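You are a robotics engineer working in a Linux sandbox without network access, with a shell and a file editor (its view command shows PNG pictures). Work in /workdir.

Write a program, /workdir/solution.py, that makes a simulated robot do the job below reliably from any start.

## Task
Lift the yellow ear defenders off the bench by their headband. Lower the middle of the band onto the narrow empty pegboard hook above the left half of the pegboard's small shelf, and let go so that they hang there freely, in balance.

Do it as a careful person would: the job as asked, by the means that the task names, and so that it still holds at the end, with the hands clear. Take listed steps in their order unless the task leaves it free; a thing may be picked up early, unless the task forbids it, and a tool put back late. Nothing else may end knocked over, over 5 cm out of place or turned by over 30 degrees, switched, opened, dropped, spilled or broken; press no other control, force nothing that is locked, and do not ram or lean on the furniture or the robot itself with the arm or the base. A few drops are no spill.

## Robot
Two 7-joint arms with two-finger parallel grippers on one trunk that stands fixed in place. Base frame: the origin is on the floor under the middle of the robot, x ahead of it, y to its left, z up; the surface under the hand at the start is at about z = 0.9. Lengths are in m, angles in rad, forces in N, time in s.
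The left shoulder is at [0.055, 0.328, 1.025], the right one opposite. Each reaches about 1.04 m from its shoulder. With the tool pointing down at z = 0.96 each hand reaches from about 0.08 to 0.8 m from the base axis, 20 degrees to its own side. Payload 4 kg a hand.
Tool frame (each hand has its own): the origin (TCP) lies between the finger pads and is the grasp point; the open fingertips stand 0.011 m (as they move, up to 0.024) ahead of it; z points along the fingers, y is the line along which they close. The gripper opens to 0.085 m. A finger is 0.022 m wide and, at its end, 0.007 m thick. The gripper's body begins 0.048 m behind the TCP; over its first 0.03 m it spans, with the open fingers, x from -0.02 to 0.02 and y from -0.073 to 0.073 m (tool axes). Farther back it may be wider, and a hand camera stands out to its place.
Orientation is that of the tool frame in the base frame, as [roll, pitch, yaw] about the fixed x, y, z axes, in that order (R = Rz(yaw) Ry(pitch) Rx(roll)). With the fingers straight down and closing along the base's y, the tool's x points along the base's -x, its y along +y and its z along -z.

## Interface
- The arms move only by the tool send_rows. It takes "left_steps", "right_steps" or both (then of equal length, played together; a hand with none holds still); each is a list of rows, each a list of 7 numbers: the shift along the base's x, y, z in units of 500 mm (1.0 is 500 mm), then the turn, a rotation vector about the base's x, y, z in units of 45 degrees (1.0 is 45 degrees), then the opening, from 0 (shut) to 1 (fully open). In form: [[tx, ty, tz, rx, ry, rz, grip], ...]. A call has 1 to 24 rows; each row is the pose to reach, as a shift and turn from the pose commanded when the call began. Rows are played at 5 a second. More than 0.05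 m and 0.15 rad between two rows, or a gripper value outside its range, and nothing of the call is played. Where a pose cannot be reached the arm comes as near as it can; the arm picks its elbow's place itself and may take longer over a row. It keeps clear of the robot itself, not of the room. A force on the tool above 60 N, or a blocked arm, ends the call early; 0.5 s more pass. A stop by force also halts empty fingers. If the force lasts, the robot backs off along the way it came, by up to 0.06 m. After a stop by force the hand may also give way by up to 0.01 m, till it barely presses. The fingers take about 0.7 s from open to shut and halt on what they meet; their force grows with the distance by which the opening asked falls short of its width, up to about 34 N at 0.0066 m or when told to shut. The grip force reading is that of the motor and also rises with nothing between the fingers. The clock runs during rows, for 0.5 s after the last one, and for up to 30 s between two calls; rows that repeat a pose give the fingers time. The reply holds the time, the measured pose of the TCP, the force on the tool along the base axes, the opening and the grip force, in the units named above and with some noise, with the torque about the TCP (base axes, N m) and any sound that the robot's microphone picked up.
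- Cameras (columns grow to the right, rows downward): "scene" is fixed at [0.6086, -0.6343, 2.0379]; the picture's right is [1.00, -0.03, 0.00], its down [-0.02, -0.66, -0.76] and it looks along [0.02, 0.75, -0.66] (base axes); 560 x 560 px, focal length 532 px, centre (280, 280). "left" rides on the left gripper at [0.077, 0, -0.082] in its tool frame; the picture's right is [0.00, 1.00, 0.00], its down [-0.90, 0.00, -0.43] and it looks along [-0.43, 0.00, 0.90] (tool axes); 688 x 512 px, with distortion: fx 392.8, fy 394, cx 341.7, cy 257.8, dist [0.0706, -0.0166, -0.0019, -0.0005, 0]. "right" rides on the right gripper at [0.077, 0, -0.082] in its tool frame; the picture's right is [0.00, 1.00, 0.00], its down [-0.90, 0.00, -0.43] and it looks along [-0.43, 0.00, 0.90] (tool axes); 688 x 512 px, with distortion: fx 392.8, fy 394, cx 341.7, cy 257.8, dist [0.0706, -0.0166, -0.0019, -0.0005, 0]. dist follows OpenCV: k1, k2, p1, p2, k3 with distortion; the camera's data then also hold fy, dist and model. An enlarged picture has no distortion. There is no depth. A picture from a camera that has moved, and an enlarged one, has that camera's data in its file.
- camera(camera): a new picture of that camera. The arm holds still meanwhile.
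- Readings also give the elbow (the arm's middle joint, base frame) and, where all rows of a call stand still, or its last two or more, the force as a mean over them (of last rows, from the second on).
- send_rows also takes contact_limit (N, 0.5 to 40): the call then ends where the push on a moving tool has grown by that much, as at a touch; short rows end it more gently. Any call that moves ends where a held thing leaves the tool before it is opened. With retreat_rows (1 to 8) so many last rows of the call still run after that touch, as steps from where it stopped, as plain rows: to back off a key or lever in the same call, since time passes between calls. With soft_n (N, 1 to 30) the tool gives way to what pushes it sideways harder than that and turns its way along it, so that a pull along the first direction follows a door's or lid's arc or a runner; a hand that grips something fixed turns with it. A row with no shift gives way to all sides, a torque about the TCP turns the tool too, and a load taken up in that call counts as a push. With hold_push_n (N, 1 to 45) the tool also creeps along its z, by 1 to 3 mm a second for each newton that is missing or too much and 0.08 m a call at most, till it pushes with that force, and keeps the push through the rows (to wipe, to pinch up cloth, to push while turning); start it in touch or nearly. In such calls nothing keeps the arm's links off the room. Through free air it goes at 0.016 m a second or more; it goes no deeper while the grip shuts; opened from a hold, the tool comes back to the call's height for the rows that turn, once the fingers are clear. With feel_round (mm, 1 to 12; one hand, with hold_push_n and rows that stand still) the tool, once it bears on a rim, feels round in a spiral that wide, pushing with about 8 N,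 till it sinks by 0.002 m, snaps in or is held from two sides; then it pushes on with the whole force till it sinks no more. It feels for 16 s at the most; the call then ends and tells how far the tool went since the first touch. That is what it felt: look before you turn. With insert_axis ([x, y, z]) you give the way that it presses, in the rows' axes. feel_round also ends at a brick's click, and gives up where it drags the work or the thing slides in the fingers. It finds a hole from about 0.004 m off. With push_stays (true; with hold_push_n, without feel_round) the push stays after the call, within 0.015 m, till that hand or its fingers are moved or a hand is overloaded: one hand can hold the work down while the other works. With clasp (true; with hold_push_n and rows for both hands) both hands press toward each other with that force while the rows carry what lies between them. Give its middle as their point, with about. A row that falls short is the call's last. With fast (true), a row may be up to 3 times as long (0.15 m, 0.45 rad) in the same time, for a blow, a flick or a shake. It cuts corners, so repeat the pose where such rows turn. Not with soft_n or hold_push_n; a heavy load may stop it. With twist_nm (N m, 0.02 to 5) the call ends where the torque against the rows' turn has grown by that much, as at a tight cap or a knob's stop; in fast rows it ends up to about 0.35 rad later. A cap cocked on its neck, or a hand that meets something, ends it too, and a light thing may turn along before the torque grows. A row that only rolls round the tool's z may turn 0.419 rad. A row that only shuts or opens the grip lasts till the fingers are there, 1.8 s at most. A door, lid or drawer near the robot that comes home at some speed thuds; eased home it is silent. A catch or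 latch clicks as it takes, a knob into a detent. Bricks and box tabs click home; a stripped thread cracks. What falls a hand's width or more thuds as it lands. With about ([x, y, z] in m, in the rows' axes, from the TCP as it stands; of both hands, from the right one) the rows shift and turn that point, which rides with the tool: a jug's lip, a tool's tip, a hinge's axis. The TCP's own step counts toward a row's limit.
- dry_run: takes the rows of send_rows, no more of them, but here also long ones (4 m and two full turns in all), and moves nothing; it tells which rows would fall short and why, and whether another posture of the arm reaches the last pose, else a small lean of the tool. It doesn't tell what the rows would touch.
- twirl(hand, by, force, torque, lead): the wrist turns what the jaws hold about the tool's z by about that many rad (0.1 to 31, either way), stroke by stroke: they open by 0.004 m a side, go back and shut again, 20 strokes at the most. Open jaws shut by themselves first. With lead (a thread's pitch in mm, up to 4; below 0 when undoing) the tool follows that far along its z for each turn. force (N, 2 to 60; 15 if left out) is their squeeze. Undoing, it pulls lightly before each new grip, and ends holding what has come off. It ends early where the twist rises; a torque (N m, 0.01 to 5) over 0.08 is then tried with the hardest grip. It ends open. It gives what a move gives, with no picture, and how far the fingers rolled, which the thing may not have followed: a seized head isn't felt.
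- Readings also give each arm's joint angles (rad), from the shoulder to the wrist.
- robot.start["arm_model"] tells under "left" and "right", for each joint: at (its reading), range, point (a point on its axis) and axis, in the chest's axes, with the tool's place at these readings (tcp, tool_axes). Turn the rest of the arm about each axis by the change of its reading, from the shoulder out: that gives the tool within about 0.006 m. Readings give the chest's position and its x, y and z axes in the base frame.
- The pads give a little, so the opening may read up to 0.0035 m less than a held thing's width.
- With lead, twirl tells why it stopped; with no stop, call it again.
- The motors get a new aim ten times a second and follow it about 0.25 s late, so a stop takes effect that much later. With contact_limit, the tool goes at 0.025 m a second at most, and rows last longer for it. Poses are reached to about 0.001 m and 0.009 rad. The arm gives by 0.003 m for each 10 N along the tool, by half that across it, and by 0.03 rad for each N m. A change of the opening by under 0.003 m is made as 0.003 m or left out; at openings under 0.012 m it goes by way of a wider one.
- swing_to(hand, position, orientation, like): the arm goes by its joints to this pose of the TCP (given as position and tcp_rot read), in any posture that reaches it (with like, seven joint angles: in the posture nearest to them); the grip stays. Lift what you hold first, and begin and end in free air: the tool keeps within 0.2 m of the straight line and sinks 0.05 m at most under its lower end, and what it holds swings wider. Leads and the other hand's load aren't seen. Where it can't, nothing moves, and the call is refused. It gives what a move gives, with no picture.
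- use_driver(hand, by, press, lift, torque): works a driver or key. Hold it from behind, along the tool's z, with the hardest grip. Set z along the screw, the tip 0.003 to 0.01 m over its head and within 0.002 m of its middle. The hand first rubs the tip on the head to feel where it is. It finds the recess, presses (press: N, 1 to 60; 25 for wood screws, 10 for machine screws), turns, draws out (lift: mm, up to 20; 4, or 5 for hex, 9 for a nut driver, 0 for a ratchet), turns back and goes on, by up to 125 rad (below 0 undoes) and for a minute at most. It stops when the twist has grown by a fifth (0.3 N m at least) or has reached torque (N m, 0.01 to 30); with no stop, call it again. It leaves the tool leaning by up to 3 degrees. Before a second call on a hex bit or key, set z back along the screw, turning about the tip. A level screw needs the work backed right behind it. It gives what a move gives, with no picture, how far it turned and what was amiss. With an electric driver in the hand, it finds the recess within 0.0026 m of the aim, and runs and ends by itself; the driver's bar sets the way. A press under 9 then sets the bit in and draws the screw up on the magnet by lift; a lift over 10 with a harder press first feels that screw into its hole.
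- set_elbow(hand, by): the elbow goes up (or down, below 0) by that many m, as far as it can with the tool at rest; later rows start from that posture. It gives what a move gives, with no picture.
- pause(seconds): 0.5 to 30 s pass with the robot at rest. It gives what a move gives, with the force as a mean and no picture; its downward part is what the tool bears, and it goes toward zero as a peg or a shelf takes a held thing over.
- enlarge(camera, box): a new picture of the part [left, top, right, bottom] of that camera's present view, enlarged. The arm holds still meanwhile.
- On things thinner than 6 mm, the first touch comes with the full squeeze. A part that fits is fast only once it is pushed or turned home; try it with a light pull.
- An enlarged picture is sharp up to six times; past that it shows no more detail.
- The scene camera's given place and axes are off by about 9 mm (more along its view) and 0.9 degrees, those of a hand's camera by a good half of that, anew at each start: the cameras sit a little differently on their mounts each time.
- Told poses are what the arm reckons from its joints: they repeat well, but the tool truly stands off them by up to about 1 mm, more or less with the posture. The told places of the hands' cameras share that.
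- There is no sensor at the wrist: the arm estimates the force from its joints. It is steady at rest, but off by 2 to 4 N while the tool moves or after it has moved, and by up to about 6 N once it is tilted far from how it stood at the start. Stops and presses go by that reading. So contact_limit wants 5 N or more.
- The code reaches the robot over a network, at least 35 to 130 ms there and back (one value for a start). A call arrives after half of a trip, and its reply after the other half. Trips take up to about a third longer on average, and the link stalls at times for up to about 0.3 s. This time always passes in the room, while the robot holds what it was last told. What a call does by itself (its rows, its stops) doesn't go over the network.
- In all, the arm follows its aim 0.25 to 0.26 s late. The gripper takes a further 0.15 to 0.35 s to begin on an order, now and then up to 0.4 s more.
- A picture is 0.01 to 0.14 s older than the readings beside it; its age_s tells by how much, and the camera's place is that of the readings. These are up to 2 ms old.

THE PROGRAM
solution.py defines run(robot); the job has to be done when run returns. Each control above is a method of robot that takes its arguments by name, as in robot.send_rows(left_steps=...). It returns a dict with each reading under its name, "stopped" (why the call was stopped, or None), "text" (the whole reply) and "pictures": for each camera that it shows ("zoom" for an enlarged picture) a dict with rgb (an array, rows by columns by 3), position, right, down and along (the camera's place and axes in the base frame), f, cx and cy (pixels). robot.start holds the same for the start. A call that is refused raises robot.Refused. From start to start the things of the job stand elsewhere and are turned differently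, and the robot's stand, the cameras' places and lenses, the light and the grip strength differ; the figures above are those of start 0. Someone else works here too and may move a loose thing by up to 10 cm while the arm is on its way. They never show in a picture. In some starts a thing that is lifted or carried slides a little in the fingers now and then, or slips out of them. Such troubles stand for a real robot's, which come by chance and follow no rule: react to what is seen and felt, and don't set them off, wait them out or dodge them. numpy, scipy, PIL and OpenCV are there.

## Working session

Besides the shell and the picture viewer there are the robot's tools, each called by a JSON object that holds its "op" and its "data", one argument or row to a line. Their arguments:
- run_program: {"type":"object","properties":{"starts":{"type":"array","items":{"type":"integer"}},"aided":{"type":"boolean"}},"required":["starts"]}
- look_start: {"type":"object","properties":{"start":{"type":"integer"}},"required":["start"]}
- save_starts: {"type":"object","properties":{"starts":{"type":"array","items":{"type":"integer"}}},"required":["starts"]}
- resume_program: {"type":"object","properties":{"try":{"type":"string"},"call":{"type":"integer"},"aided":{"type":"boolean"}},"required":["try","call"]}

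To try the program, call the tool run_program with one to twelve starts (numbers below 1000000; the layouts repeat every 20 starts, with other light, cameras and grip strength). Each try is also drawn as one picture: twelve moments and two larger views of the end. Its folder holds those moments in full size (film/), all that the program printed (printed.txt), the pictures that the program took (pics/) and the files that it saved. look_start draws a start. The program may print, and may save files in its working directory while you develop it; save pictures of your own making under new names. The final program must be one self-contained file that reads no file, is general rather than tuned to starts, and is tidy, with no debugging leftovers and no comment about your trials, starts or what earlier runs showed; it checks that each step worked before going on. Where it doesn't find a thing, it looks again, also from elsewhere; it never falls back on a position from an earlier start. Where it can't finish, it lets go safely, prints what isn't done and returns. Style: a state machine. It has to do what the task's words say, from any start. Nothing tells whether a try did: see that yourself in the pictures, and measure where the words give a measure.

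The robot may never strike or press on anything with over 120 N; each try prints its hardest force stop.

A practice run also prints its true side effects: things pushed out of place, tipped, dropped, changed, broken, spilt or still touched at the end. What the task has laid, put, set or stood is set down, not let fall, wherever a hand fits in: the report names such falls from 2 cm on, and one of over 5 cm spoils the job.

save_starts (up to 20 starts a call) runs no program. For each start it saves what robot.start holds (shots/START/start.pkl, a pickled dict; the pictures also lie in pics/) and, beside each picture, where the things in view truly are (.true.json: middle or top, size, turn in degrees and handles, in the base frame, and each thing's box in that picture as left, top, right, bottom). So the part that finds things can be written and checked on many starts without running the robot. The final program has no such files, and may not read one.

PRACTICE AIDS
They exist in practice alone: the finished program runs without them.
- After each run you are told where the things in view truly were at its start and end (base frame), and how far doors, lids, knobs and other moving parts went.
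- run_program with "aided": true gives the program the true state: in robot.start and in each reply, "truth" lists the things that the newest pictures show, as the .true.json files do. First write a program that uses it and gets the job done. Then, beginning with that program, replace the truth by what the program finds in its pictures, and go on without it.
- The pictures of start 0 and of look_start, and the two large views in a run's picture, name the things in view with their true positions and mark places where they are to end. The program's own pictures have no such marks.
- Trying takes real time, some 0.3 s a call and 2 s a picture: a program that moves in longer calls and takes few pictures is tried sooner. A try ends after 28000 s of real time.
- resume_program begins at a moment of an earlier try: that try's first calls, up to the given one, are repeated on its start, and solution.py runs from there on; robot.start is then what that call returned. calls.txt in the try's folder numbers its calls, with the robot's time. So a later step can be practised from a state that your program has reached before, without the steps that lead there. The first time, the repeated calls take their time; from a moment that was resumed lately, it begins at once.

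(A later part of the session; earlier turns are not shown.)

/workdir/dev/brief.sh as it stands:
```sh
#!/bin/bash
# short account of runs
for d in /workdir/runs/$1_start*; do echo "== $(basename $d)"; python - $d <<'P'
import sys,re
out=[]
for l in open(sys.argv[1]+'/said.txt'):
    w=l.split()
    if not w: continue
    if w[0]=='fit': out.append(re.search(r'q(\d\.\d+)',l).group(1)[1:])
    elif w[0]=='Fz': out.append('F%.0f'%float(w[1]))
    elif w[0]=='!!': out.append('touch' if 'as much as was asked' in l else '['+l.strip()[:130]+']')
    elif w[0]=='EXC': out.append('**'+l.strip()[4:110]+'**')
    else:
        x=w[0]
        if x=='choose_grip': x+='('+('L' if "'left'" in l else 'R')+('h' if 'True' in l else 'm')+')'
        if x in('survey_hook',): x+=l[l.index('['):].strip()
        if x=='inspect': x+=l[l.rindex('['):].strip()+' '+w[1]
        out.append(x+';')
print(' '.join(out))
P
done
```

```bash
cd /workdir; dev/brief.sh 011
```

```text
== 011_start23
survey_board; survey_hook[0.8275 0.0643 1.6068]; .80 .85 .85 .78 .81 survey_bench; choose_grip(Lm); .82 .79 .82 reach_for_band; .54 grasp; .95 lift; .87 touch set_down; choose_grip(Lh); .73 .73 .72 reach_for_band; .59 **Setback('the band is not between the fingers')** grasp; recover; .82 .91 .81 .78 .82 survey_bench; choose_grip(Lh); .72 .73 .72 reach_for_band; .72 **Setback('the band is not between the fingers')** grasp; recover; .80 .92 .82 .82 .80 survey_bench; choose_grip(Lh); .72 .74 .67 .71 reach_for_band; .71 **Setback('the band is not between the fingers')** grasp; recover; .77 .92 .81 .78 .76 survey_bench; choose_grip(Lh); .72 .73 .72 reach_for_band; .69 **Setback('the band is not between the fingers')** grasp; recover; .83 .95 .81 .79 .82 survey_bench; choose_grip(Lh); .69 .70 .66 .71 reach_for_band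; .73 **Setback('the band is not between the fingers')** grasp; recover; .83 .94 .84 .83 .83 survey_bench; choose_grip(Lh); .71 .68 .70 .70 reach_for_band; .74 **Setback('the band is not between the fingers')** grasp; recover; .83 .93 .84 .82 .83 survey_bench; choose_grip(Lh); .72 .67 .70 reach_for_band; .76 **Setback('the band is not between the fingers')** grasp; recover; .79 .95 .81 .79 .79 survey_bench; choose_grip(Lh); .70 .71 .70 .72 reach_for_band; .66 **Setback('the band is not between the fingers')** grasp; recover; .82 .93 .84 .78 .80 survey_bench; choose_grip(Lh); .75 .67 .74 reach_for_band; .71 **Setback('the band is not between the fingers')** grasp; recover; .79 .93 .84 .82 .81 survey_bench; choose_grip(Lh); .73 .71 .73 reach_for_band; .72 **Setback('the band is not between the fingers')** grasp; give_up;
== 011_start24
survey_board; survey_hook[0.8288 0.0636 1.6065]; .91 .95 .89 .92 .92 survey_bench; choose_grip(Lh); .76 .69 .75 reach_for_band; .54 grasp; .89 lift; carry; .88 line_up; .89 pass_tip; .77 F-2 F-2 F-2 F-1 F-1 F2 .82 lower; release; .89 inspect[-1.   0.1  0.5] t=151;
== 011_start26
survey_board; survey_hook[0.8268 0.1143 1.6064]; .86 .92 .82 .86 .86 survey_bench; choose_grip(Lh); .00 .18 **Setback('the defenders are no longer where they lay')** reach_for_band; recover; .89 .92 .87 .90 .91 survey_bench; choose_grip(Lh); .79 .71 .77 reach_for_band; .49 grasp; [!! stopped in row 6 (left hand): the held thing left the tool; the commanded pose is now the measured one []] **Setback('the defenders are not in the hand')** lift; recover; .93 .94 .93 .92 .93 survey_bench; choose_grip(Lh); .80 .76 .81 reach_for_band; .65 grasp; .40 .36 .56 .35 lift; carry; .17 .91 .94 .93 line_up; .93 pass_tip; .82 F-2 F-2 F-1 F-1 F-1 F1 .83 lower; release; .93 inspect[-0.1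 -0.4  0.5] t=270;
== 011_start27
survey_board; survey_hook[0.8276 0.064  1.6068]; .88 .96 .85 .87 .87 survey_bench; choose_grip(Lh); .79 .73 .80 reach_for_band; .48 grasp; .81 lift; carry; .85 line_up; .87 pass_tip; .65 .68 .69 .64 F-2 F-2 F-2 F-2 F-2 F0 .74 lower; release; .87 inspect[0.7 0.2 0.1] t=156;
== 011_start29
survey_board; survey_hook[0.8295 0.0645 1.6064]; .86 .86 .84 .81 .86 survey_bench; choose_grip(Lh); .00 .84 .75 .84 reach_for_band; choose_grip(Lh); .11 .74 .78 .76 reach_for_band; choose_grip(Lh); .73 .72 .73 reach_for_band; .60 grasp; .92 lift; carry; .87 line_up; .90 pass_tip; .81 F-4 F-4 F-4 F-3 F-3 F-2 F1 .81 lower; release; .91 inspect[0.  1.8 0.2] t=153;
== 011_start30
survey_board; survey_hook[0.8261 0.0629 1.6064]; .84 .95 .87 .64 .83 survey_bench; choose_grip(Lm); .00 .00 **Setback('the defenders are no longer where they lay')** reach_for_band; recover; .85 .90 .87 .59 .86 survey_bench; choose_grip(Rm); .88 .88 .89 reach_for_band; .66 grasp; .89 lift; .80 touch set_down; choose_grip(Lh); .73 .70 .73 reach_for_band; .48 grasp; .97 lift; carry; .88 line_up; .85 pass_tip; .66 .68 .68 .68 F-2 F-2 F-3 F-3 F-4 F2 .72 lower; release; .87 inspect[1.2 0.9 0.3] t=281;
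== 011_start32
survey_board; survey_hook[0.8272 0.0635 1.6061]; .86 .91 .83 .85 .86 survey_bench; choose_grip(Lm); .00 .86 .85 .86 reach_for_band; choose_grip(Lm); .82 .76 .82 reach_for_band; .54 grasp; .79 lift; .78 touch set_down; choose_grip(Lh); .78 .79 .79 reach_for_band; .63 grasp; .88 lift; carry; .84 line_up; .87 pass_tip; .71 .72 .72 .72 F1 F1 F-0 F-0 F1 F3 .76 lower; release; .85 inspect[-0.1  0.4  0.5] t=208;
== 011_start33
survey_board; survey_hook[0.8291 0.0645 1.6064]; .88 .88 .91 .86 .88 survey_bench; choose_grip(Lm); .87 .85 .87 reach_for_band; .52 grasp; .96 lift; .97 touch set_down; choose_grip(Lh); .84 .84 .84 reach_for_band; .64 grasp; .93 lift; carry; .87 line_up; .93 pass_tip; .81 F1 F0 F0 F-0 F-1 F1 F3 .81 lower; release; .91 inspect[-0.2  0.5  0. ] t=185;
== 011_start36
survey_board; survey_hook[0.828  0.0648 1.6063]; .93 .96 .91 .89 .93 survey_bench; choose_grip(Lm); .84 .80 .84 reach_for_band; .80 grasp; .93 lift; [!! stopped (left hand): the held thing left the tool; the commanded pose is now the measured one ['heard: thud']] **Setback('the left arm was stopped: stopped (left hand): the held thing left the tool; the commanded pose i** set_down; recover; .86 .94 .86 .84 .89 survey_bench; choose_grip(Lh); .85 .82 .86 reach_for_band; .69 grasp; [!! stopped in row 11 (left hand): the held thing left the tool; the commanded pose is now the measured one ['heard: thud']] **Setback('the defenders are not in the hand')** lift; recover; .89 .93 .90 .84 .88 survey_bench; choose_grip(Lh); .83 .80 .83 reach_for_band; .64 grasp; .92 lift; carry; .91 line_up; .92 pass_tip; .84 F-5 F-5 F-4 F-6 F-5 F-2 .87 lower; release; .91 inspect[0.1 1.  0.2] t=290;
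== 011_start39
survey_board; survey_hook[0.8261 0.0637 1.6064]; .84 .92 .81 .77 .84 survey_bench; choose_grip(Lh); .81 .81 .80 reach_for_band; .59 grasp; [!! stopped in row 8 (left hand): the held thing left the tool; the commanded pose is now the measured one []] **Setback('the defenders are not in the hand')** lift; recover; .80 .88 .75 survey_bench; choose_grip(Lm); .69 .67 .59 .71 reach_for_band; choose_grip(Lh); .77 reach_for_band; choose_grip(Lm); .68 .68 .57 .67 reach_for_band; choose_grip(Lh); .76 reach_for_band; choose_grip(Lm); .68 .68 .58 .69 reach_for_band; choose_grip(Lh); .78 reach_for_band; choose_grip(Lm); .69 .68 .56 .70 reach_for_band; .82 grasp; .91 lift; .96 touch set_down; choose_grip(Lh); .81 .79 .80 reach_for_band; .61 grasp; [!! stopped in row 10 (left hand): the held thing left the tool; the commanded pose is now the measured one []] **Setback('the defenders are not in the hand')** lift; recover; .78 .93 .78 .67 .78 survey_bench; choose_grip(Lh); .83 .82 .82 reach_for_band; .54 grasp; .79 lift; carry; .83 line_up; .88 pass_tip; .74 F2 F1 F1 F2 F2 F3 .76 lower; release; .89 inspect[0.6 0.8 0.2] t=389;
```

```bash
cd /workdir && ls && ls dev parts 2>/dev/null; cat dev/build.sh; wc -l parts/* 2>/dev/null || wc -l dev/p*; cat dev/wrap.py
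```

```text
__pycache__
dev
m0.png
m1.png
parts
pics
runs
shots
solution.py
start0
dev:
base.py
brief.sh
build.sh
exp1.py
fake.py
fitm.py
io_.py
mkexp.py
mont.py
ns.py
phys.py
survey_run.py
t1.py
t10.py
t11.py
t12.py
t13.py
t14.py
t15.py
t16.py
t17.py
t18.py
t2.py
t3.py
t4.py
t5.py
t6.py
t7.py
t8.py
t9.py
tr.py
views.pkl
wrap.py

parts:
p0_head.py
p1_motion.py
p2_views.py
p3_board.py
p4_shapes.py
p5_defenders.py
p6_room.py
p7_plan.py
p8_job.py
#!/bin/bash
cd /workdir
if [ "$1" = final ]; then cat parts/p*.py > solution.py; else cat parts/p*.py dev/wrap.py > solution.py; fi
python -m py_compile solution.py && wc -l solution.py
  107 parts/p0_head.py
  297 parts/p1_motion.py
  128 parts/p2_views.py
  211 parts/p3_board.py
  126 parts/p4_shapes.py
  119 parts/p5_defenders.py
  101 parts/p6_room.py
  137 parts/p7_plan.py
  358 parts/p8_job.py
 1584 total


# ---- development wrapper
import pickle, time
LOG = []
_view0 = Job._view
def _view(self, arm):
    r = self.robot.camera(camera=arm.name); picture = r["pictures"][arm.name]
    hands = np.vstack([self.left.hand(), self.right.hand()])
    v = View(self.cameras[arm.name], picture, hands); v.k = len(LOG)
    LOG.append(dict(kind='view', state=self.now, name=arm.name, pic=picture, hands=hands, view=v, truth=r.get('truth')))
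    return v
Job._view = _view
_fit0 = Shape.fit
def _fit(self, views, guess, *a):
    s = _fit0(self, views, guess, *a)
    LOG.append(dict(kind='fit', views=[v.k for v in views], guess=guess, pose=s.pose, q=s.quality))
    d = difference(guess, s.pose)
    say('   fit', [v.k for v in views], 'q%.2f' % s.quality, (d[0] * 1000).round(1), np.degrees(d[1]).round(1))
    return s
Shape.fit = _fit
SAID = []
def say(*a): SAID.append(' '.join(str(x) for x in a))
_uf = Arm.upward_force
def _uf2(self):
    f = _uf(self); say('   Fz', f, self.tool[2, 3]); return f
Arm.upward_force = _uf2
_take0 = Arm._take
def _take(self, reply):
    extra = [l for l in reply['text'].split('\n') if any(w in l.lower() for w in ('sound', 'heard', 'thud', 'short', 'slip'))]
    if reply['stopped'] or extra: say('   !!', reply['stopped'], extra)
    LOG.append(dict(kind='move', t=reply['t'], name=self.name, q=reply[self.name + '_joint angles'], o=reply[self.name + '_opening'], F=reply[self.name + '_contact_force']))
    return _take0(self, reply)
Arm._take = _take
def _wrap(name):
    f = getattr(Job, name)
    def g(self):
        self.now = name; c = time.process_time()
        try:
            return f(self)
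        except Exception as e:
            say('   EXC', repr(e)); raise
        finally:
            say(name, 't=%.0f' % self.readings['t'], 'cpu %.1f' % (time.process_time() - c),
                (self.arm.name, self.to_hang, round(self.arm.opening, 4), self.arm.posture.round(1).tolist()) if self.stance else '',
                self.hook[:3, 3].round(4) if name == 'survey_hook' else '',
                (self._seat_error(self.room.defenders) * 1000).round(1) if name == 'inspect' and self.room.defenders is not None else '')
    g.__name__ = name; setattr(Job, name, g)
for _n in 'survey_board survey_hook survey_bench choose_grip reach_for_band grasp lift set_down carry line_up pass_tip lower release inspect retake recover give_up'.split():
    _wrap(_n)
def run(robot):
    job = Job(robot)
    try:
        job.run()
    finally:
        for e in LOG:
            if 'view' in e:
                v = e.pop('view'); e['play'] = v.play; e['mount'] = v.camera.mount; e['cast'] = v.camera.cast
        pickle.dump((LOG, dict(hook=job.hook, fittings=job.room.fittings, margins=job.room.margins, chart=job.board.chart, frame=job.board.frame)), open('log.pkl', 'wb'))
        open('said.txt', 'w').write('\n'.join(SAID) + '\n')
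```

```bash
cd /workdir && cat $(find . -name 'p8_job*' | head -1)
```

```text
# ------------------------------------------------------------------ the job

# Viewpoints: arm, the camera's place, the point that it looks at, and the rolls that will do.
ABOVE, BELOW, SIDEWAYS = (0, 0.4, -0.4), (np.pi, 2.8, -2.8), (1.57, -1.57, 1.2, -1.2)
BOARD_VIEWS = [("left", (0.33, 0.30, 1.48), (0.9, 0.10, 1.55), BELOW),
               ("left", (0.33, 0.12, 1.55), (0.9, -0.08, 1.62), BELOW),
               ("left", (0.36, 0.25, 1.66), (0.9, 0.05, 1.52), SIDEWAYS),
               ("right", (0.33, -0.30, 1.48), (0.9, -0.10, 1.55), BELOW),
               ("right", (0.36, -0.20, 1.66), (0.9, 0.00, 1.52), SIDEWAYS)]
BENCH_VIEWS = [("left", (0.30, 0.14, 1.42), (0.60, 0.04, BENCH_Z), ABOVE),
               ("right", (0.32, -0.22, 1.40), (0.60, -0.06, BENCH_Z), ABOVE)]
HOOK_VIEWS = [("left", (-0.22, 0.15, 0.0)), ("left", (-0.22, -0.05, 0.05)), ("right", (-0.24, -0.25, -0.03))]
WATCH_PLACES = [(-0.33, -0.24, -0.08), (-0.30, -0.30, -0.05), (-0.38, -0.28, -0.12), (-0.26, -0.36, -0.08)]
ELSEWHERE = np.array([(0, 0, 0), (-0.04, 0.07, 0.05), (0.02, -0.07, 0.08), (-0.07, 0, -0.03)])

HELD_OPENINGS = 0.003, 0.02
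TOUCH = 10  # N
MOST_SETBACKS = 10


class Job:
    """A state machine. Each state returns the next one, or raises Setback."""

    def __init__(self, robot):
        self.robot = robot
        self.readings = {key: value for key, value in robot.start.items() if key != "pictures"}
        self.room = Room()
        self.arms = {name: Arm(robot, name, self.readings, self.room) for name in ("left", "right")}
        self.left, self.right = self.arms.values()
        self.left.other, self.right.other = self.right, self.left
        self.cameras = {name: Camera(name) for name in self.arms}
        self.board = self.hook = self.planner = None
        self.stance = None  # the grip that is being taken or held
        self.to_hang = False  # whether that grip is for the hook, or only to move them
        self.held = None  # the defenders' pose in the tool frame, while they are held
        self.at_hook = False
        self.visits, self.setbacks = Counter(), Counter()

    def run(self):
        state = self.survey_board
        while state:
            self.visits[state.__name__] += 1
            try:
                state = state()
            except (Setback, self.robot.Refused) as trouble:
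                print(f"{state.__name__}: {trouble}")
                self.setbacks[state.__name__] += 1
                state = self._after_setback(state)

    def _after_setback(self, state):
        if state == self.give_up:
            return None
        if sum(self.setbacks.values()) >= MOST_SETBACKS:
            return self.give_up
        if state == self.survey_hook:
            return self.survey_board
        return state if state in (self.survey_board, self.survey_bench) else self.recover

    # ---- helpers

    @property
    def arm(self):
        return self.stance.arm

    def _view(self, arm):
        picture = self.robot.camera(camera=arm.name)["pictures"][arm.name]
        return View(self.cameras[arm.name], picture, np.vstack([self.left.hand(), self.right.hand()]))

    def _views_from(self, viewpoints, attempt):
        """Pictures from those viewpoints that can be reached; each attempt looks from elsewhere."""
        views = []
        for name, eye, target, rolls in viewpoints:
            for k in range(attempt, attempt + len(ELSEWHERE)):
                if self.arms[name].look(eye + ELSEWHERE[k % len(ELSEWHERE)], target, rolls):
                    views.append(self._view(self.arms[name]))
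                    break
        if len(views) < 2:
            raise Setback("too few viewpoints can be reached")
        return views

    def _hook_views(self):
        views = [self._view(arm) for arm in (self.right, self.left)]
        for view in views:
            self.board.register(view)
        return views

    def _hold(self, pose):
        self.held = inverse(self.arm.aim) @ pose
        self.arm.load = moved_spheres(self.held, DEFENDERS.spheres)
        self.room.defenders = None

    def _forget_load(self):
        self.held, self.arm.load = None, np.empty((0, 4))

    def _still_holding(self):
        return self.held is not None and HELD_OPENINGS[0] < self.arm.opening < HELD_OPENINGS[1]

    def _check_hold(self):
        if not self._still_holding():
            raise Setback("the defenders are not in the hand")

    def _measure_held(self, views):
        """See how they sit in the fingers now."""
        self._check_hold()
        seen = DEFENDERS.follow_held(views, self.arm.aim @ self.held, self.arm.aim)
        if seen.quality > FAIR_FIT:
            self._hold(seen.pose)
        return seen.quality > FAIR_FIT

    def _measure_at_hook(self):
        if not self._measure_held(self._hook_views()):
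            raise Setback("the defenders cannot be made out in the hand")
        return self.arm.aim @ self.held

    def _move_held(self, pose, **limits):
        arrived = self.arm.slide(pose @ inverse(self.held), **limits)
        self._check_hold()
        if not arrived:
            raise Setback(f"the defenders did not get to their place ({self.readings['stopped']})")

    def _let_go(self, back):
        """Open the fingers and draw them off the band."""
        if self.held is not None:
            self.room.defenders = self.arm.aim @ self.held
            self._forget_load()
        self.arm.set_opening(OPEN_FOR_BAND)
        if not self.arm.slide(backed(self.arm.aim, back), step=0.012):
            raise Setback("the hand did not come free")

    def _close_on_band(self, body):
        self.arm.set_opening(0)
        self._hold(body)
        self._check_hold()

    def _seat_error(self, body):
        """From the hook's seat to the band's middle: towards the board, to the left, up."""
        return place(inverse(self.hook) @ body, BAND_MIDDLE)

    # ---- states: looking

    def survey_board(self):
        self.board = Board()
        for view in self._views_from(BOARD_VIEWS, self.visits["survey_board"] - 1):
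            self.board.add(view)
        self.board.locate()
        self.room.set_wall(self.board)
        self.hook = Relief(self.board).hook()
        return self.survey_hook

    def survey_hook(self):
        rough = self.hook[:3, 3]
        viewpoints = [(name, place(self.hook, eye), rough, (0, 0.8, -0.8)) for name, eye in HOOK_VIEWS]
        for view in self._views_from(viewpoints, 0):
            self.board.add(view)
        self.board.calibrate()
        self.room.set_wall(self.board)
        self.hook = Relief(self.board).hook()
        if np.linalg.norm(self.hook[:3, 3] - rough) > 0.015:
            raise Setback("the near pictures do not confirm the hook")
        self.planner = Planner(self.room, self.left, self.right, self.hook)
        return self.survey_bench

    def survey_bench(self):
        first_time = self.room.margins is None
        views = self._views_from(BENCH_VIEWS, self.setbacks["survey_bench"] + self.setbacks["choose_grip"])
        if first_time:
            self.room.find_fittings(views)
        seen = DEFENDERS.find_on_bench(views)
        if seen.quality < FAIR_FIT:
            raise Setback("the yellow ear defenders were not found on the bench")
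        self.room.defenders = DEFENDERS.settled(views, seen)
        if first_time:
            self.room.chart_bare(views)
        return self.choose_grip

    # ---- states: at the bench

    def choose_grip(self):
        stances = self.planner.for_hanging(self.room.defenders)
        self.to_hang = bool(stances)
        stances = stances or self.planner.for_moving(self.room.defenders)
        if not stances:
            raise Setback("no hand can get at the headband")
        arm = stances[0].arm
        arm.other.go_home()
        arm.set_opening(OPEN_FOR_BAND)
        stances = [stance for stance in stances if stance.arm is arm]
        self.stance = stances[arm.swing([stance.hovering for stance in stances])]
        return self.reach_for_band

    def reach_for_band(self):
        """Look once more, since they may have been moved, and put the fingers astride the band."""
        views = [self._view(self.arm)]
        seen = DEFENDERS.follow(views, self.stance.body, 0.02, 0.2)
        if seen.quality < FAIR_FIT:
            raise Setback("the defenders are no longer where they lay")
        body = self.room.defenders = DEFENDERS.settled(views, seen)
        shift, angle = apart(body, self.stance.body)
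        if shift > 0.012 or angle > 0.15:
            if self.visits["choose_grip"] > MOST_SETBACKS:
                raise Setback("the defenders do not stay in place")
            return self.choose_grip
        tool = body @ self.stance.grip
        if not (self.arm.slide(backed(tool, 0.06)) and self.arm.slide(tool, contact_limit=TOUCH)):
            raise Setback("the fingers did not get round the band")
        return self.grasp

    def grasp(self):
        body = self.room.defenders
        seen = DEFENDERS.fit([self._view(self.arm)], body)
        in_fingers = place(inverse(self.arm.tool) @ seen.pose, self.stance.grip[:3, 3])
        if seen.quality < SHADED_FIT or np.linalg.norm(in_fingers) > 0.009:
            raise Setback("the band is not between the fingers")
        self._close_on_band(body)
        return self.lift

    def lift(self):
        self._move_held(shifted(self.arm.aim @ self.held, LIFT * UP), step=0.012)
        if not self._measure_held([self._view(self.arm)]):
            raise Setback("the lifted defenders cannot be made out in the hand")
        return self.carry if self.to_hang and self.planner.spare_reach(self.held) > 0 else self.set_down

    def set_down(self):
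        """Lay them on a bare spot, turned so that the left hand can take the grip for the hook."""
        stances = self.planner.for_setting_down(self.arm, self.held)
        if not stances:
            raise Setback("there is no spot to lay the defenders on")
        body = stances[self.arm.swing([stance.lifted for stance in stances], self._check_hold)].body
        self._measure_held([self._view(self.arm)])
        self._move_held(shifted(body, 0.04 * UP), step=0.012)
        self.arm.slide(shifted(body, -0.003 * UP) @ inverse(self.held), contact_limit=6)
        self._check_hold()
        if apart(self.arm.tool @ self.held, body)[0] > 0.012 and self.setbacks["set_down"] < 2:
            raise Setback("the defenders did not come down to the bench")
        self._let_go(HOVER)
        self.room.defenders = body
        return self.choose_grip

    # ---- states: at the hook

    def carry(self):
        self.left.swing(self.planner.ready_postures(self.held), self._check_hold)
        return self.line_up

    def line_up(self):
        """Set the right camera to watch, and bring the band square in front of the hook."""
        attempt = self.setbacks["line_up"]
        places = WATCH_PLACES[attempt % len(WATCH_PLACES):] + WATCH_PLACES
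        target = place(self.hook, [-0.05, 0, -0.06])
        if not any(self.right.look(place(self.hook, eye), target, ABOVE) for eye in places):
            raise Setback("the right camera cannot get a view of the hook")
        self._measure_at_hook()
        if self.planner.spare_reach(self.held) < 0:
            return self.set_down
        self._move_held(hanging(self.hook, READY, OVER_TIP))
        self.at_hook = True
        self._move_held(hanging(self.hook, IN_FRONT, OVER_TIP), step=0.012)
        return self.pass_tip

    def pass_tip(self):
        self._measure_at_hook()
        self._move_held(hanging(self.hook, IN_FRONT, OVER_TIP))
        self._move_held(hanging(self.hook, 0, OVER_TIP), contact_limit=TOUCH)
        return self.lower

    def lower(self):
        """Lower the band's middle until the hook takes up weight."""
        self._measure_at_hook()
        self._move_held(hanging(self.hook, 0, 0.006), contact_limit=TOUCH)
        unloaded = None
        for height in np.arange(0.004, -0.0065, -0.001):
            self._move_held(hanging(self.hook, 0, height))
            force = self.arm.upward_force()
            unloaded = force if unloaded is None else min(unloaded, force)
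            if force - unloaded > 2.5:
                break
        else:
            raise Setback("the hook did not take up the weight")
        error = self._seat_error(self._measure_at_hook())
        if (np.abs(error) < [0.005, 0.003, 0.006]).all():
            return self.release
        if self.visits["lower"] > MOST_SETBACKS:
            raise Setback("the band's middle does not come onto the hook")
        self._move_held(shifted(self.arm.aim @ self.held, 0.008 * UP))
        return self.lower

    def release(self):
        self._let_go(0.12)
        return self.inspect

    def inspect(self):
        """See that they hang by the band's middle, upright and at rest."""
        self.left.wait(3)
        seen = DEFENDERS.follow(self._hook_views(), hanging(self.hook), 0.012, 0.2)
        error = self._seat_error(seen.pose)
        if seen.quality < FAIR_FIT or np.linalg.norm(error) > 0.06:
            self.at_hook = False
            raise Setback("the defenders do not hang on the hook")
        self.room.defenders = seen.pose
        lean = np.arccos(seen.pose[2, 1])
        if abs(error[0]) < 0.012 and abs(error[1]) < 0.006 and lean < 0.14:
            print(f"Done: the defenders hang on the hook, {1000 * abs(error[1]):.1f} mm off the band's middle.")
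            return None
        if self.visits["retake"] >= 2:
            print("Not done: the defenders hang on the hook, but not in balance.")
            return None
        return self.retake

    def retake(self):
        """Take the hanging band again and lift it off the wire."""
        body = self.room.defenders
        tool = body @ self.planner.hang_grips[self.planner.hang_costs.argmin()]
        if not (self.left.slide(backed(tool, 0.06)) and self.left.slide(tool, contact_limit=TOUCH)):
            raise Setback("the fingers did not get round the hanging band")
        self._close_on_band(body)
        self._move_held(shifted(body, 0.01 * UP), contact_limit=TOUCH)
        return self.lower

    # ---- states: trouble

    def _leave_hook(self):
        """Take the held defenders up over the hook's tip, and out."""
        body = self.arm.aim @ self.held
        error = self._seat_error(body)
        body = shifted(body, (OVER_TIP - error[2]) * UP)
        self._move_held(body, contact_limit=2 * TOUCH)
        self._move_held(shifted(body, -(READY + error[0]) * self.hook[:3, 0]), contact_limit=2 * TOUCH)
        self.at_hook = False

    def recover(self):
        """Get the hand into free air, and go on from where the defenders are."""
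        if self.stance is None:
            return self.survey_bench
        self.arm.wait(1)
        if self._still_holding():
            if self.at_hook:
                self._leave_hook()
            elif height_over_bench(moved_spheres(self.arm.tool, self.arm.load)) < LIFT / 2:
                self._move_held(shifted(self.arm.aim @ self.held, LIFT / 2 * UP), contact_limit=2 * TOUCH)
            return self.carry if self.to_hang and self.setbacks["carry"] < 2 else self.set_down
        self._forget_load()
        if self.at_hook:
            self._let_go(0.1 if self._seat_error(self.arm.tool)[0] > -0.1 else 0)
            return self.inspect
        self._let_go(np.clip(BENCH_Z + 0.13 - self.arm.tool[2, 3], 0, HOVER))
        return self.survey_bench

    def give_up(self):
        print("Not done: the ear defenders are not hanging on the hook.")
        if self.stance and self._still_holding():
            if self.at_hook:
                self._leave_hook()
            self.set_down()
        return None


def run(robot):
    Job(robot).run()
```

```bash
cd /workdir && cat parts/p0_head.py parts/p1_motion.py
```

```text
"""Hang the yellow ear defenders on the narrow, empty pegboard hook.

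The hand cameras calibrate themselves on the pegboard's holes and measure the hook,
the bench fittings and the defenders. The hook is near the end of the left arm's
reach, so that hand has to hold the band at a slant, beside its middle. Where it
cannot take this grip at once, a hand first lays the defenders on a bare spot where
it can. The right camera then guides the band's middle onto the hook.

Poses are 4 x 4 matrices in the base frame; lengths are in m, angles in rad.
"""
import itertools
from collections import Counter, namedtuple
from functools import cached_property

import cv2
import numpy as np
from scipy import ndimage
from scipy.spatial import cKDTree
from scipy.spatial.transform import Rotation
from scipy.special import expit

AHEAD, LEFT, UP = np.eye(3)
BENCH_Z = 0.9
FULL_OPENING = 0.085


class Setback(Exception):
    """A step did not work; the state machine decides how to go on."""


# ------------------------------------------------------------------ geometry

def unit(v):
    v = np.asarray(v, float)
    return v / np.linalg.norm(v, axis=-1, keepdims=True)


def turn(rotvec):
    return Rotation.from_rotvec(rotvec).as_matrix()


def make_pose(position, axes=np.eye(3)):
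    pose = np.eye(4)
    pose[:3, :3], pose[:3, 3] = axes, position
    return pose


def axes_from(z, towards_x):
    z = unit(z)
    x = unit(towards_x - z * np.dot(towards_x, z))
    return np.column_stack([x, np.cross(z, x), z])


def inverse(pose):
    return np.linalg.inv(pose)


def place(pose, points):
    """Points given in a frame, or in each of a stack of frames, in the base frame."""
    points = np.asarray(points, float)
    if points.ndim == 1:
        return pose[..., :3, :3] @ points + pose[..., :3, 3]
    return points @ np.swapaxes(pose[..., :3, :3], -1, -2) + pose[..., None, :3, 3]


def shifted(pose, by):
    moved = pose.copy()
    moved[..., :3, 3] += by
    return moved


def backed(pose, distance):
    """A tool pose drawn back along the fingers."""
    return shifted(pose, -distance * pose[..., :3, 2])


def difference(start, end):
    """Shift and rotation vector that lead from one pose to another."""
    rotation = end[..., :3, :3] @ np.swapaxes(start[..., :3, :3], -1, -2)
    return end[..., :3, 3] - start[..., :3, 3], Rotation.from_matrix(rotation).as_rotvec()


def apart(first, second):
    """Distance and angle between two poses."""
    return tuple(np.linalg.norm(part) for part in difference(first, second))


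def grid(*ranges):
    return np.stack(np.meshgrid(*ranges, indexing="ij"), -1).reshape(-1, len(ranges))


def nudge(six):
    """A pose from a shift and a rotation vector."""
    return make_pose(six[:3], turn(six[3:]))


def robust_fit(misfit, spread, rounds, start=None):
    """Unknowns, expected within `spread` of zero, that make the misfits (noise 1) small."""
    x = np.zeros(len(spread)) if start is None else start / spread
    for _ in range(rounds):
        errors = misfit(x * spread)
        rates = np.array([misfit((x + step) * spread) - errors for step in 1e-4 * np.eye(len(x))]) / 1e-4
        weighted = rates / (1 + (errors / max(1, 3 * np.median(np.abs(errors)))) ** 2)
        x = x - np.linalg.solve(weighted @ rates.T + np.eye(len(x)), weighted @ errors + x)
    return x * spread


# ------------------------------------------------------------------ arms and room

CAMERA_IN_TOOL = make_pose([0.077, 0, -0.082], axes_from([-0.431, 0, 0.902], LEFT))
WRIST_BEHIND_TCP = 0.31
WRIST_REACH = 0.728
JOINT_MARGIN = 0.12
SWING_MARGIN = 0.025


def hand_spheres(opening):
    """Rows of x, y, z, radius that enclose gripper, camera and wrist, in tool axes."""
    half = opening / 2
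    one_side = [(x, half + 0.003, z, 0.005) for x in (-0.006, 0.006) for z in (0.019, 0.004)]
    one_side += [(0, half + 0.006, -0.010, 0.013), (0, half + 0.010, -0.034, 0.021),
                 (0, half / 2 + 0.032, -0.062, 0.023), (0, 0.028, -0.095, 0.030),
                 (0.058, 0.026, -0.152, 0.026), (-0.042, 0.012, -0.102, 0.024)]
    middle = [(0, 0, -0.070, 0.028), (0, 0, -0.125, 0.042), (0.084, 0, -0.097, 0.025),
              (0.052, 0, -0.110, 0.014), (0, 0, -0.170, 0.048), (0, 0, -0.215, 0.050),
              (0, 0, -0.262, 0.055)]
    return np.vstack([one_side, np.array(one_side) * [1, -1, 1, 1], middle])


def moved_spheres(pose, spheres):
    centres = place(pose, spheres[..., :3])
    radii = np.broadcast_to(spheres[..., 3:], centres.shape[:-1] + (1,))
    return np.concatenate([centres, radii], -1)


def sphere_gap(first, second):
    """Least gap between two sets of spheres, for each entry of a stack."""
    a, b = first[..., :3], second[..., :3]
    squares = ((a * a).sum(-1)[..., :, None] + (b * b).sum(-1)[..., None, :]
               - 2 * a @ np.swapaxes(b, -1, -2))
    gaps = np.sqrt(np.maximum(squares, 0)) - first[..., :, None, 3] - second[..., None, :, 3]
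    return gaps.min((-1, -2))


def box_gap(spheres, boxes):
    """Least gap between spheres and boxes (pairs of a low and a high corner)."""
    least = np.full(spheres.shape[:-2], np.inf)
    for low, high in boxes:
        beyond = np.maximum(low - spheres[..., :3], spheres[..., :3] - high)
        gaps = np.linalg.norm(np.maximum(beyond, 0), axis=-1) + np.minimum(beyond.max(-1), 0)
        least = np.minimum(least, (gaps - spheres[..., 3]).min(-1))
    return least


def distinct(postures):
    """The postures in their order, without those that are close to an earlier one."""
    kept = []
    for posture in postures:
        if all(np.abs(posture - earlier).max() > 0.5 for earlier in kept):
            kept.append(posture)
    return kept


class Kinematics:
    """Forward and inverse kinematics of one arm, for many postures at once."""

    def __init__(self, start, name):
        model = start["arm_model"][name]
        chest = make_pose(start["chest position"], np.transpose(start["chest axes"]))
        self.zero = np.array(model["at"])
        self.low, self.high = np.transpose(model["range"])
        self.points = place(chest, model["point"])
        self.axes = unit(model["axis"]) @ chest[:3, :3].T
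        self.skews = np.array([np.cross(np.eye(3), axis) for axis in self.axes])
        tool_axes = Rotation.from_matrix(np.transpose(model["tool_axes"])).as_matrix()
        self.tool = chest @ make_pose(model["tcp"], tool_axes)
        self.seeds = np.random.default_rng(0).uniform(self.low, self.high, (200, 7)) * 0.8

    def forward(self, postures):
        """Tool poses, joint points and joint axes."""
        angles = (np.atleast_2d(postures) - self.zero)[:, :, None, None]
        turns = np.eye(3) + np.sin(angles) * self.skews + (1 - np.cos(angles)) * (self.skews @ self.skews)
        link = np.tile(np.eye(4), (len(angles), 1, 1))
        points, axes = [], []
        for j in range(7):
            points.append(place(link, self.points[j]))
            axes.append(link[:, :3, :3] @ self.axes[j])
            link[:, :3, :3] = link[:, :3, :3] @ turns[:, j]
            link[:, :3, 3] = points[-1] - link[:, :3, :3] @ self.points[j]
        return link @ self.tool, np.stack(points, 1), np.stack(axes, 1)

    def solve(self, goals, seeds, rounds=25):
        """Postures near the seeds for the tool poses, and which of them get there."""
        q = np.array(np.atleast_2d(seeds), float)
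        for _ in range(rounds):
            tools, points, axes = self.forward(q)
            shift, rotvec = difference(tools, goals)
            error = np.hstack([shift, 0.3 * rotvec])
            rates = np.concatenate([np.cross(axes, tools[:, None, :3, 3] - points), 0.3 * axes], 2)
            damping = (0.1 * (error ** 2).sum(1) + 1e-5)[:, None, None] * np.eye(6)
            normal = np.swapaxes(rates, 1, 2) @ rates + damping
            step = (rates @ np.linalg.solve(normal, error[:, :, None]))[:, :, 0]
            q = q + step / np.maximum(1, 2 * np.abs(step).max(1, keepdims=True))
            q = np.clip(q, self.low + JOINT_MARGIN, self.high - JOINT_MARGIN)
        return q, np.linalg.norm(error, axis=1) < 5e-4

    def spare_reach(self, goals):
        wrists = backed(goals, WRIST_BEHIND_TCP)[..., :3, 3]
        return WRIST_REACH - np.linalg.norm(wrists - self.points[1], axis=-1)

    def postures(self, goals, tries, near):
        """Postures that reach any of the tool poses, and the index of each one's pose."""
        seeds = np.vstack([near, self.seeds[:tries - 1]])
        index = np.repeat(np.flatnonzero(self.spare_reach(goals) > 0), tries)
        if not len(index):
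            return np.empty((0, 7)), index
        q, reached = self.solve(goals[index], np.tile(seeds, (len(index) // tries, 1)))
        return q[reached], index[reached]

    def awkwardness(self, postures):
        """Cost of joints near their ends and of a low or far-flung elbow."""
        slack = np.minimum(postures - self.low, self.high - postures)
        elbows = self.forward(postures)[1][:, 3] - self.points[1]
        return (3 * np.maximum(0.6 - slack, 0).sum(1) - 6 * elbows[:, 2]
                + 20 * np.maximum(-0.05 - elbows[:, 0], 0))

    def effort(self, first, second):
        """Cost of straight swings between postures: joint travel and the tool's way."""
        first, second = np.broadcast_arrays(np.atleast_2d(first), np.atleast_2d(second))
        way = np.stack([self.forward(q)[0][:, :3, 3] for q in np.linspace(first, second, 6)])
        length = np.linalg.norm(np.diff(way, axis=0), axis=2).sum(0)
        return 0.4 * np.linalg.norm(second - first, axis=1) + 4 * length


class Arm:
    """One arm: its readings, what it carries, and its checked movements."""

    def __init__(self, robot, name, readings, room):
        self.robot, self.name = robot, name
        self.readings, self.room = readings, room
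        self.kin = Kinematics(robot.start, name)
        self.other = None
        self.home = self.posture
        self.aim = self.tool
        self.grip = 1.0
        self.load = np.empty((0, 4))

    @property
    def tool(self):
        axes = Rotation.from_euler("xyz", self.readings[self.name + "_tcp_rot"]).as_matrix()
        return make_pose(self.readings[self.name + "_position"], axes)

    @property
    def posture(self):
        return np.array(self.readings[self.name + "_joint angles"])

    @property
    def opening(self):
        return self.readings[self.name + "_opening"]

    def hand(self):
        return moved_spheres(self.tool, hand_spheres(self.opening))

    def spheres(self, postures, hand):
        """Spheres of the arm in these postures, and their gaps between hand and upper arm."""
        def link(start, end):
            centres = np.linspace(start, end, 7, axis=1)
            return np.concatenate([centres, np.full((len(centres), 7, 1), 0.062)], 2)

        tools, joints, _ = self.kin.forward(postures)
        upper, fore = link(joints[:, 1], joints[:, 3]), link(joints[:, 3], joints[:, 5])
        hand = moved_spheres(tools, hand)
        return np.concatenate([upper[:, 2:], fore, hand], 1), sphere_gap(hand, upper)

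    def _carried(self):
        return np.vstack([hand_spheres(self.opening), self.load])

    def clearance(self, postures):
        """Gap of each posture to the room, the arm itself and the other arm."""
        spheres, own = self.spheres(postures, self._carried())
        other = self.other.spheres(self.other.posture, self.other._carried())[0][0]
        return np.min([own, self.room.gap(spheres), sphere_gap(spheres, other) - 0.02], axis=0)

    def clearance_at_work(self, postures, opening):
        """The same for the bare hand down at the bench, with the other arm at home."""
        spheres, own = self.spheres(postures, hand_spheres(opening))
        other = self.other.spheres(self.other.home, hand_spheres(FULL_OPENING))[0][0]
        return np.min([own, self.room.fixed_gap(spheres), sphere_gap(spheres, other) - 0.03], axis=0)

    def _is_free(self, start, end, least):
        steps = int(np.abs(end - start).max() / 0.03) + 2
        way = np.linspace(start, end, steps)
        from_ends = np.minimum(np.abs(way - start).max(1), np.abs(way - end).max(1))
        needed = np.minimum(SWING_MARGIN, least + 0.04 * from_ends)
        return all((self.clearance(way[part]) >= needed[part]).all()
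                   for part in (slice(None, None, 6), slice(None)))

    def _route(self, goal):
        """Postures that lead to the goal past all obstacles; none if there is no such way."""
        start = self.posture
        least = self.clearance([start, goal]).min() - 0.004
        if self._is_free(start, goal, least):
            return [goal]
        rng = np.random.default_rng(1)
        vias = start + rng.random((2500, 1)) * (goal - start)
        vias += rng.normal(size=vias.shape) * rng.uniform(0.1, 0.8, (len(vias), 1))
        vias = np.clip(vias, self.kin.low + 2 * JOINT_MARGIN, self.kin.high - 2 * JOINT_MARGIN)
        vias = vias[self.clearance(vias) > SWING_MARGIN]
        if len(vias):
            order = np.argsort(self.kin.effort(start, vias) + self.kin.effort(vias, goal))
            for via in vias[order[:300]]:
                if self._is_free(start, via, least) and self._is_free(via, goal, least):
                    return [via, goal]
        return []

    def _take(self, reply):
        self.readings.update({key: value for key, value in reply.items() if key != "pictures"})
        return reply["stopped"]

    def _swing_straight(self, end, watch):
        start = self.posture
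        pieces = int(np.abs(end - start).max() / 0.9) + 1
        for q in np.linspace(start, end, pieces + 1)[1:]:
            goal = self.kin.forward(q)[0][0]
            stopped = self._take(self.robot.swing_to(
                hand=self.name, position=goal[:3, 3].tolist(), like=q.tolist(),
                orientation=Rotation.from_matrix(goal[:3, :3]).as_euler("xyz").tolist()))
            self.aim = self.tool if stopped else goal
            if stopped:
                raise Setback(f"the {self.name} arm was stopped: {stopped}")
            if watch:
                watch()

    def _try_swing(self, goals, watch=None):
        tried = []
        for index, goal in enumerate(goals):
            if len(tried) == 8:
                break
            if len(distinct(tried + [goal])) == len(tried):
                continue
            tried.append(goal)
            route = self._route(goal)
            try:
                for q in route:
                    self._swing_straight(q, watch)
            except self.robot.Refused:
                continue
            if route:
                return index
        return None

    def swing(self, goals, watch=None):
        """Go by the joints to the first of these postures to which there is a way; give its index."""
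        index = self._try_swing(goals, watch)
        if index is None:
            raise Setback(f"the {self.name} arm finds no free way")
        return index

    def go_home(self):
        home = self.kin.forward(self.home)[0]
        if apart(self.tool, home[0])[0] > 0.02:
            self.swing([self.home] + self.ranked_postures(home))

    def ranked_postures(self, goals, least=SWING_MARGIN):
        """Postures for any of the tool poses that keep clear of everything, best first."""
        q, _ = self.kin.postures(np.array(goals), max(200 // len(goals), 30), self.posture)
        if len(q):
            q = q[self.clearance(q) > least]
        if len(q):
            q = q[np.argsort(self.kin.effort(self.posture, q) + self.kin.awkwardness(q))]
        return distinct(q)

    def look(self, eye, target, rolls):
        """Aim the hand camera, if there is a way; at roll 0 it rides above the gripper."""
        axes = axes_from(np.subtract(target, eye), np.cross(np.subtract(target, eye), UP))
        cameras = [make_pose(eye, axes @ turn([0, 0, roll]) @ turn([-0.15, 0, 0])) for roll in rolls]
        return self._try_swing(self.ranked_postures(cameras @ inverse(CAMERA_IN_TOOL))) is not None

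    def slide(self, goal, step=0.02, **limits):
        """Move the tool along a straight line. Tells whether it arrived."""
        shift, rotvec = difference(self.aim, goal)
        count = int(max(np.linalg.norm(shift) / step, np.linalg.norm(rotvec) / 0.06)) + 1
        whole = np.concatenate([shift / 0.5, rotvec / (np.pi / 4)])
        for done in range(0, count, 24):
            rows = [(whole * (k + 1) / count).tolist() + [self.grip] for k in range(min(24, count - done))]
            if self._take(self.robot.send_rows(**{self.name + "_steps": rows}, **limits)):
                break
        distance, angle = apart(self.tool, goal)
        arrived = not self.readings["stopped"] and distance < 0.005 and angle < 0.04
        self.aim = goal if arrived else self.tool
        return arrived

    def set_opening(self, opening):
        self.grip = float(opening / FULL_OPENING)
        self._take(self.robot.send_rows(**{self.name + "_steps": [[0.0] * 6 + [self.grip]] * 3}))

    def wait(self, seconds):
        self._take(self.robot.pause(seconds=seconds))

    def upward_force(self):
        self.wait(0.6)
        return self.readings[self.name + "_contact_force"][2]
```

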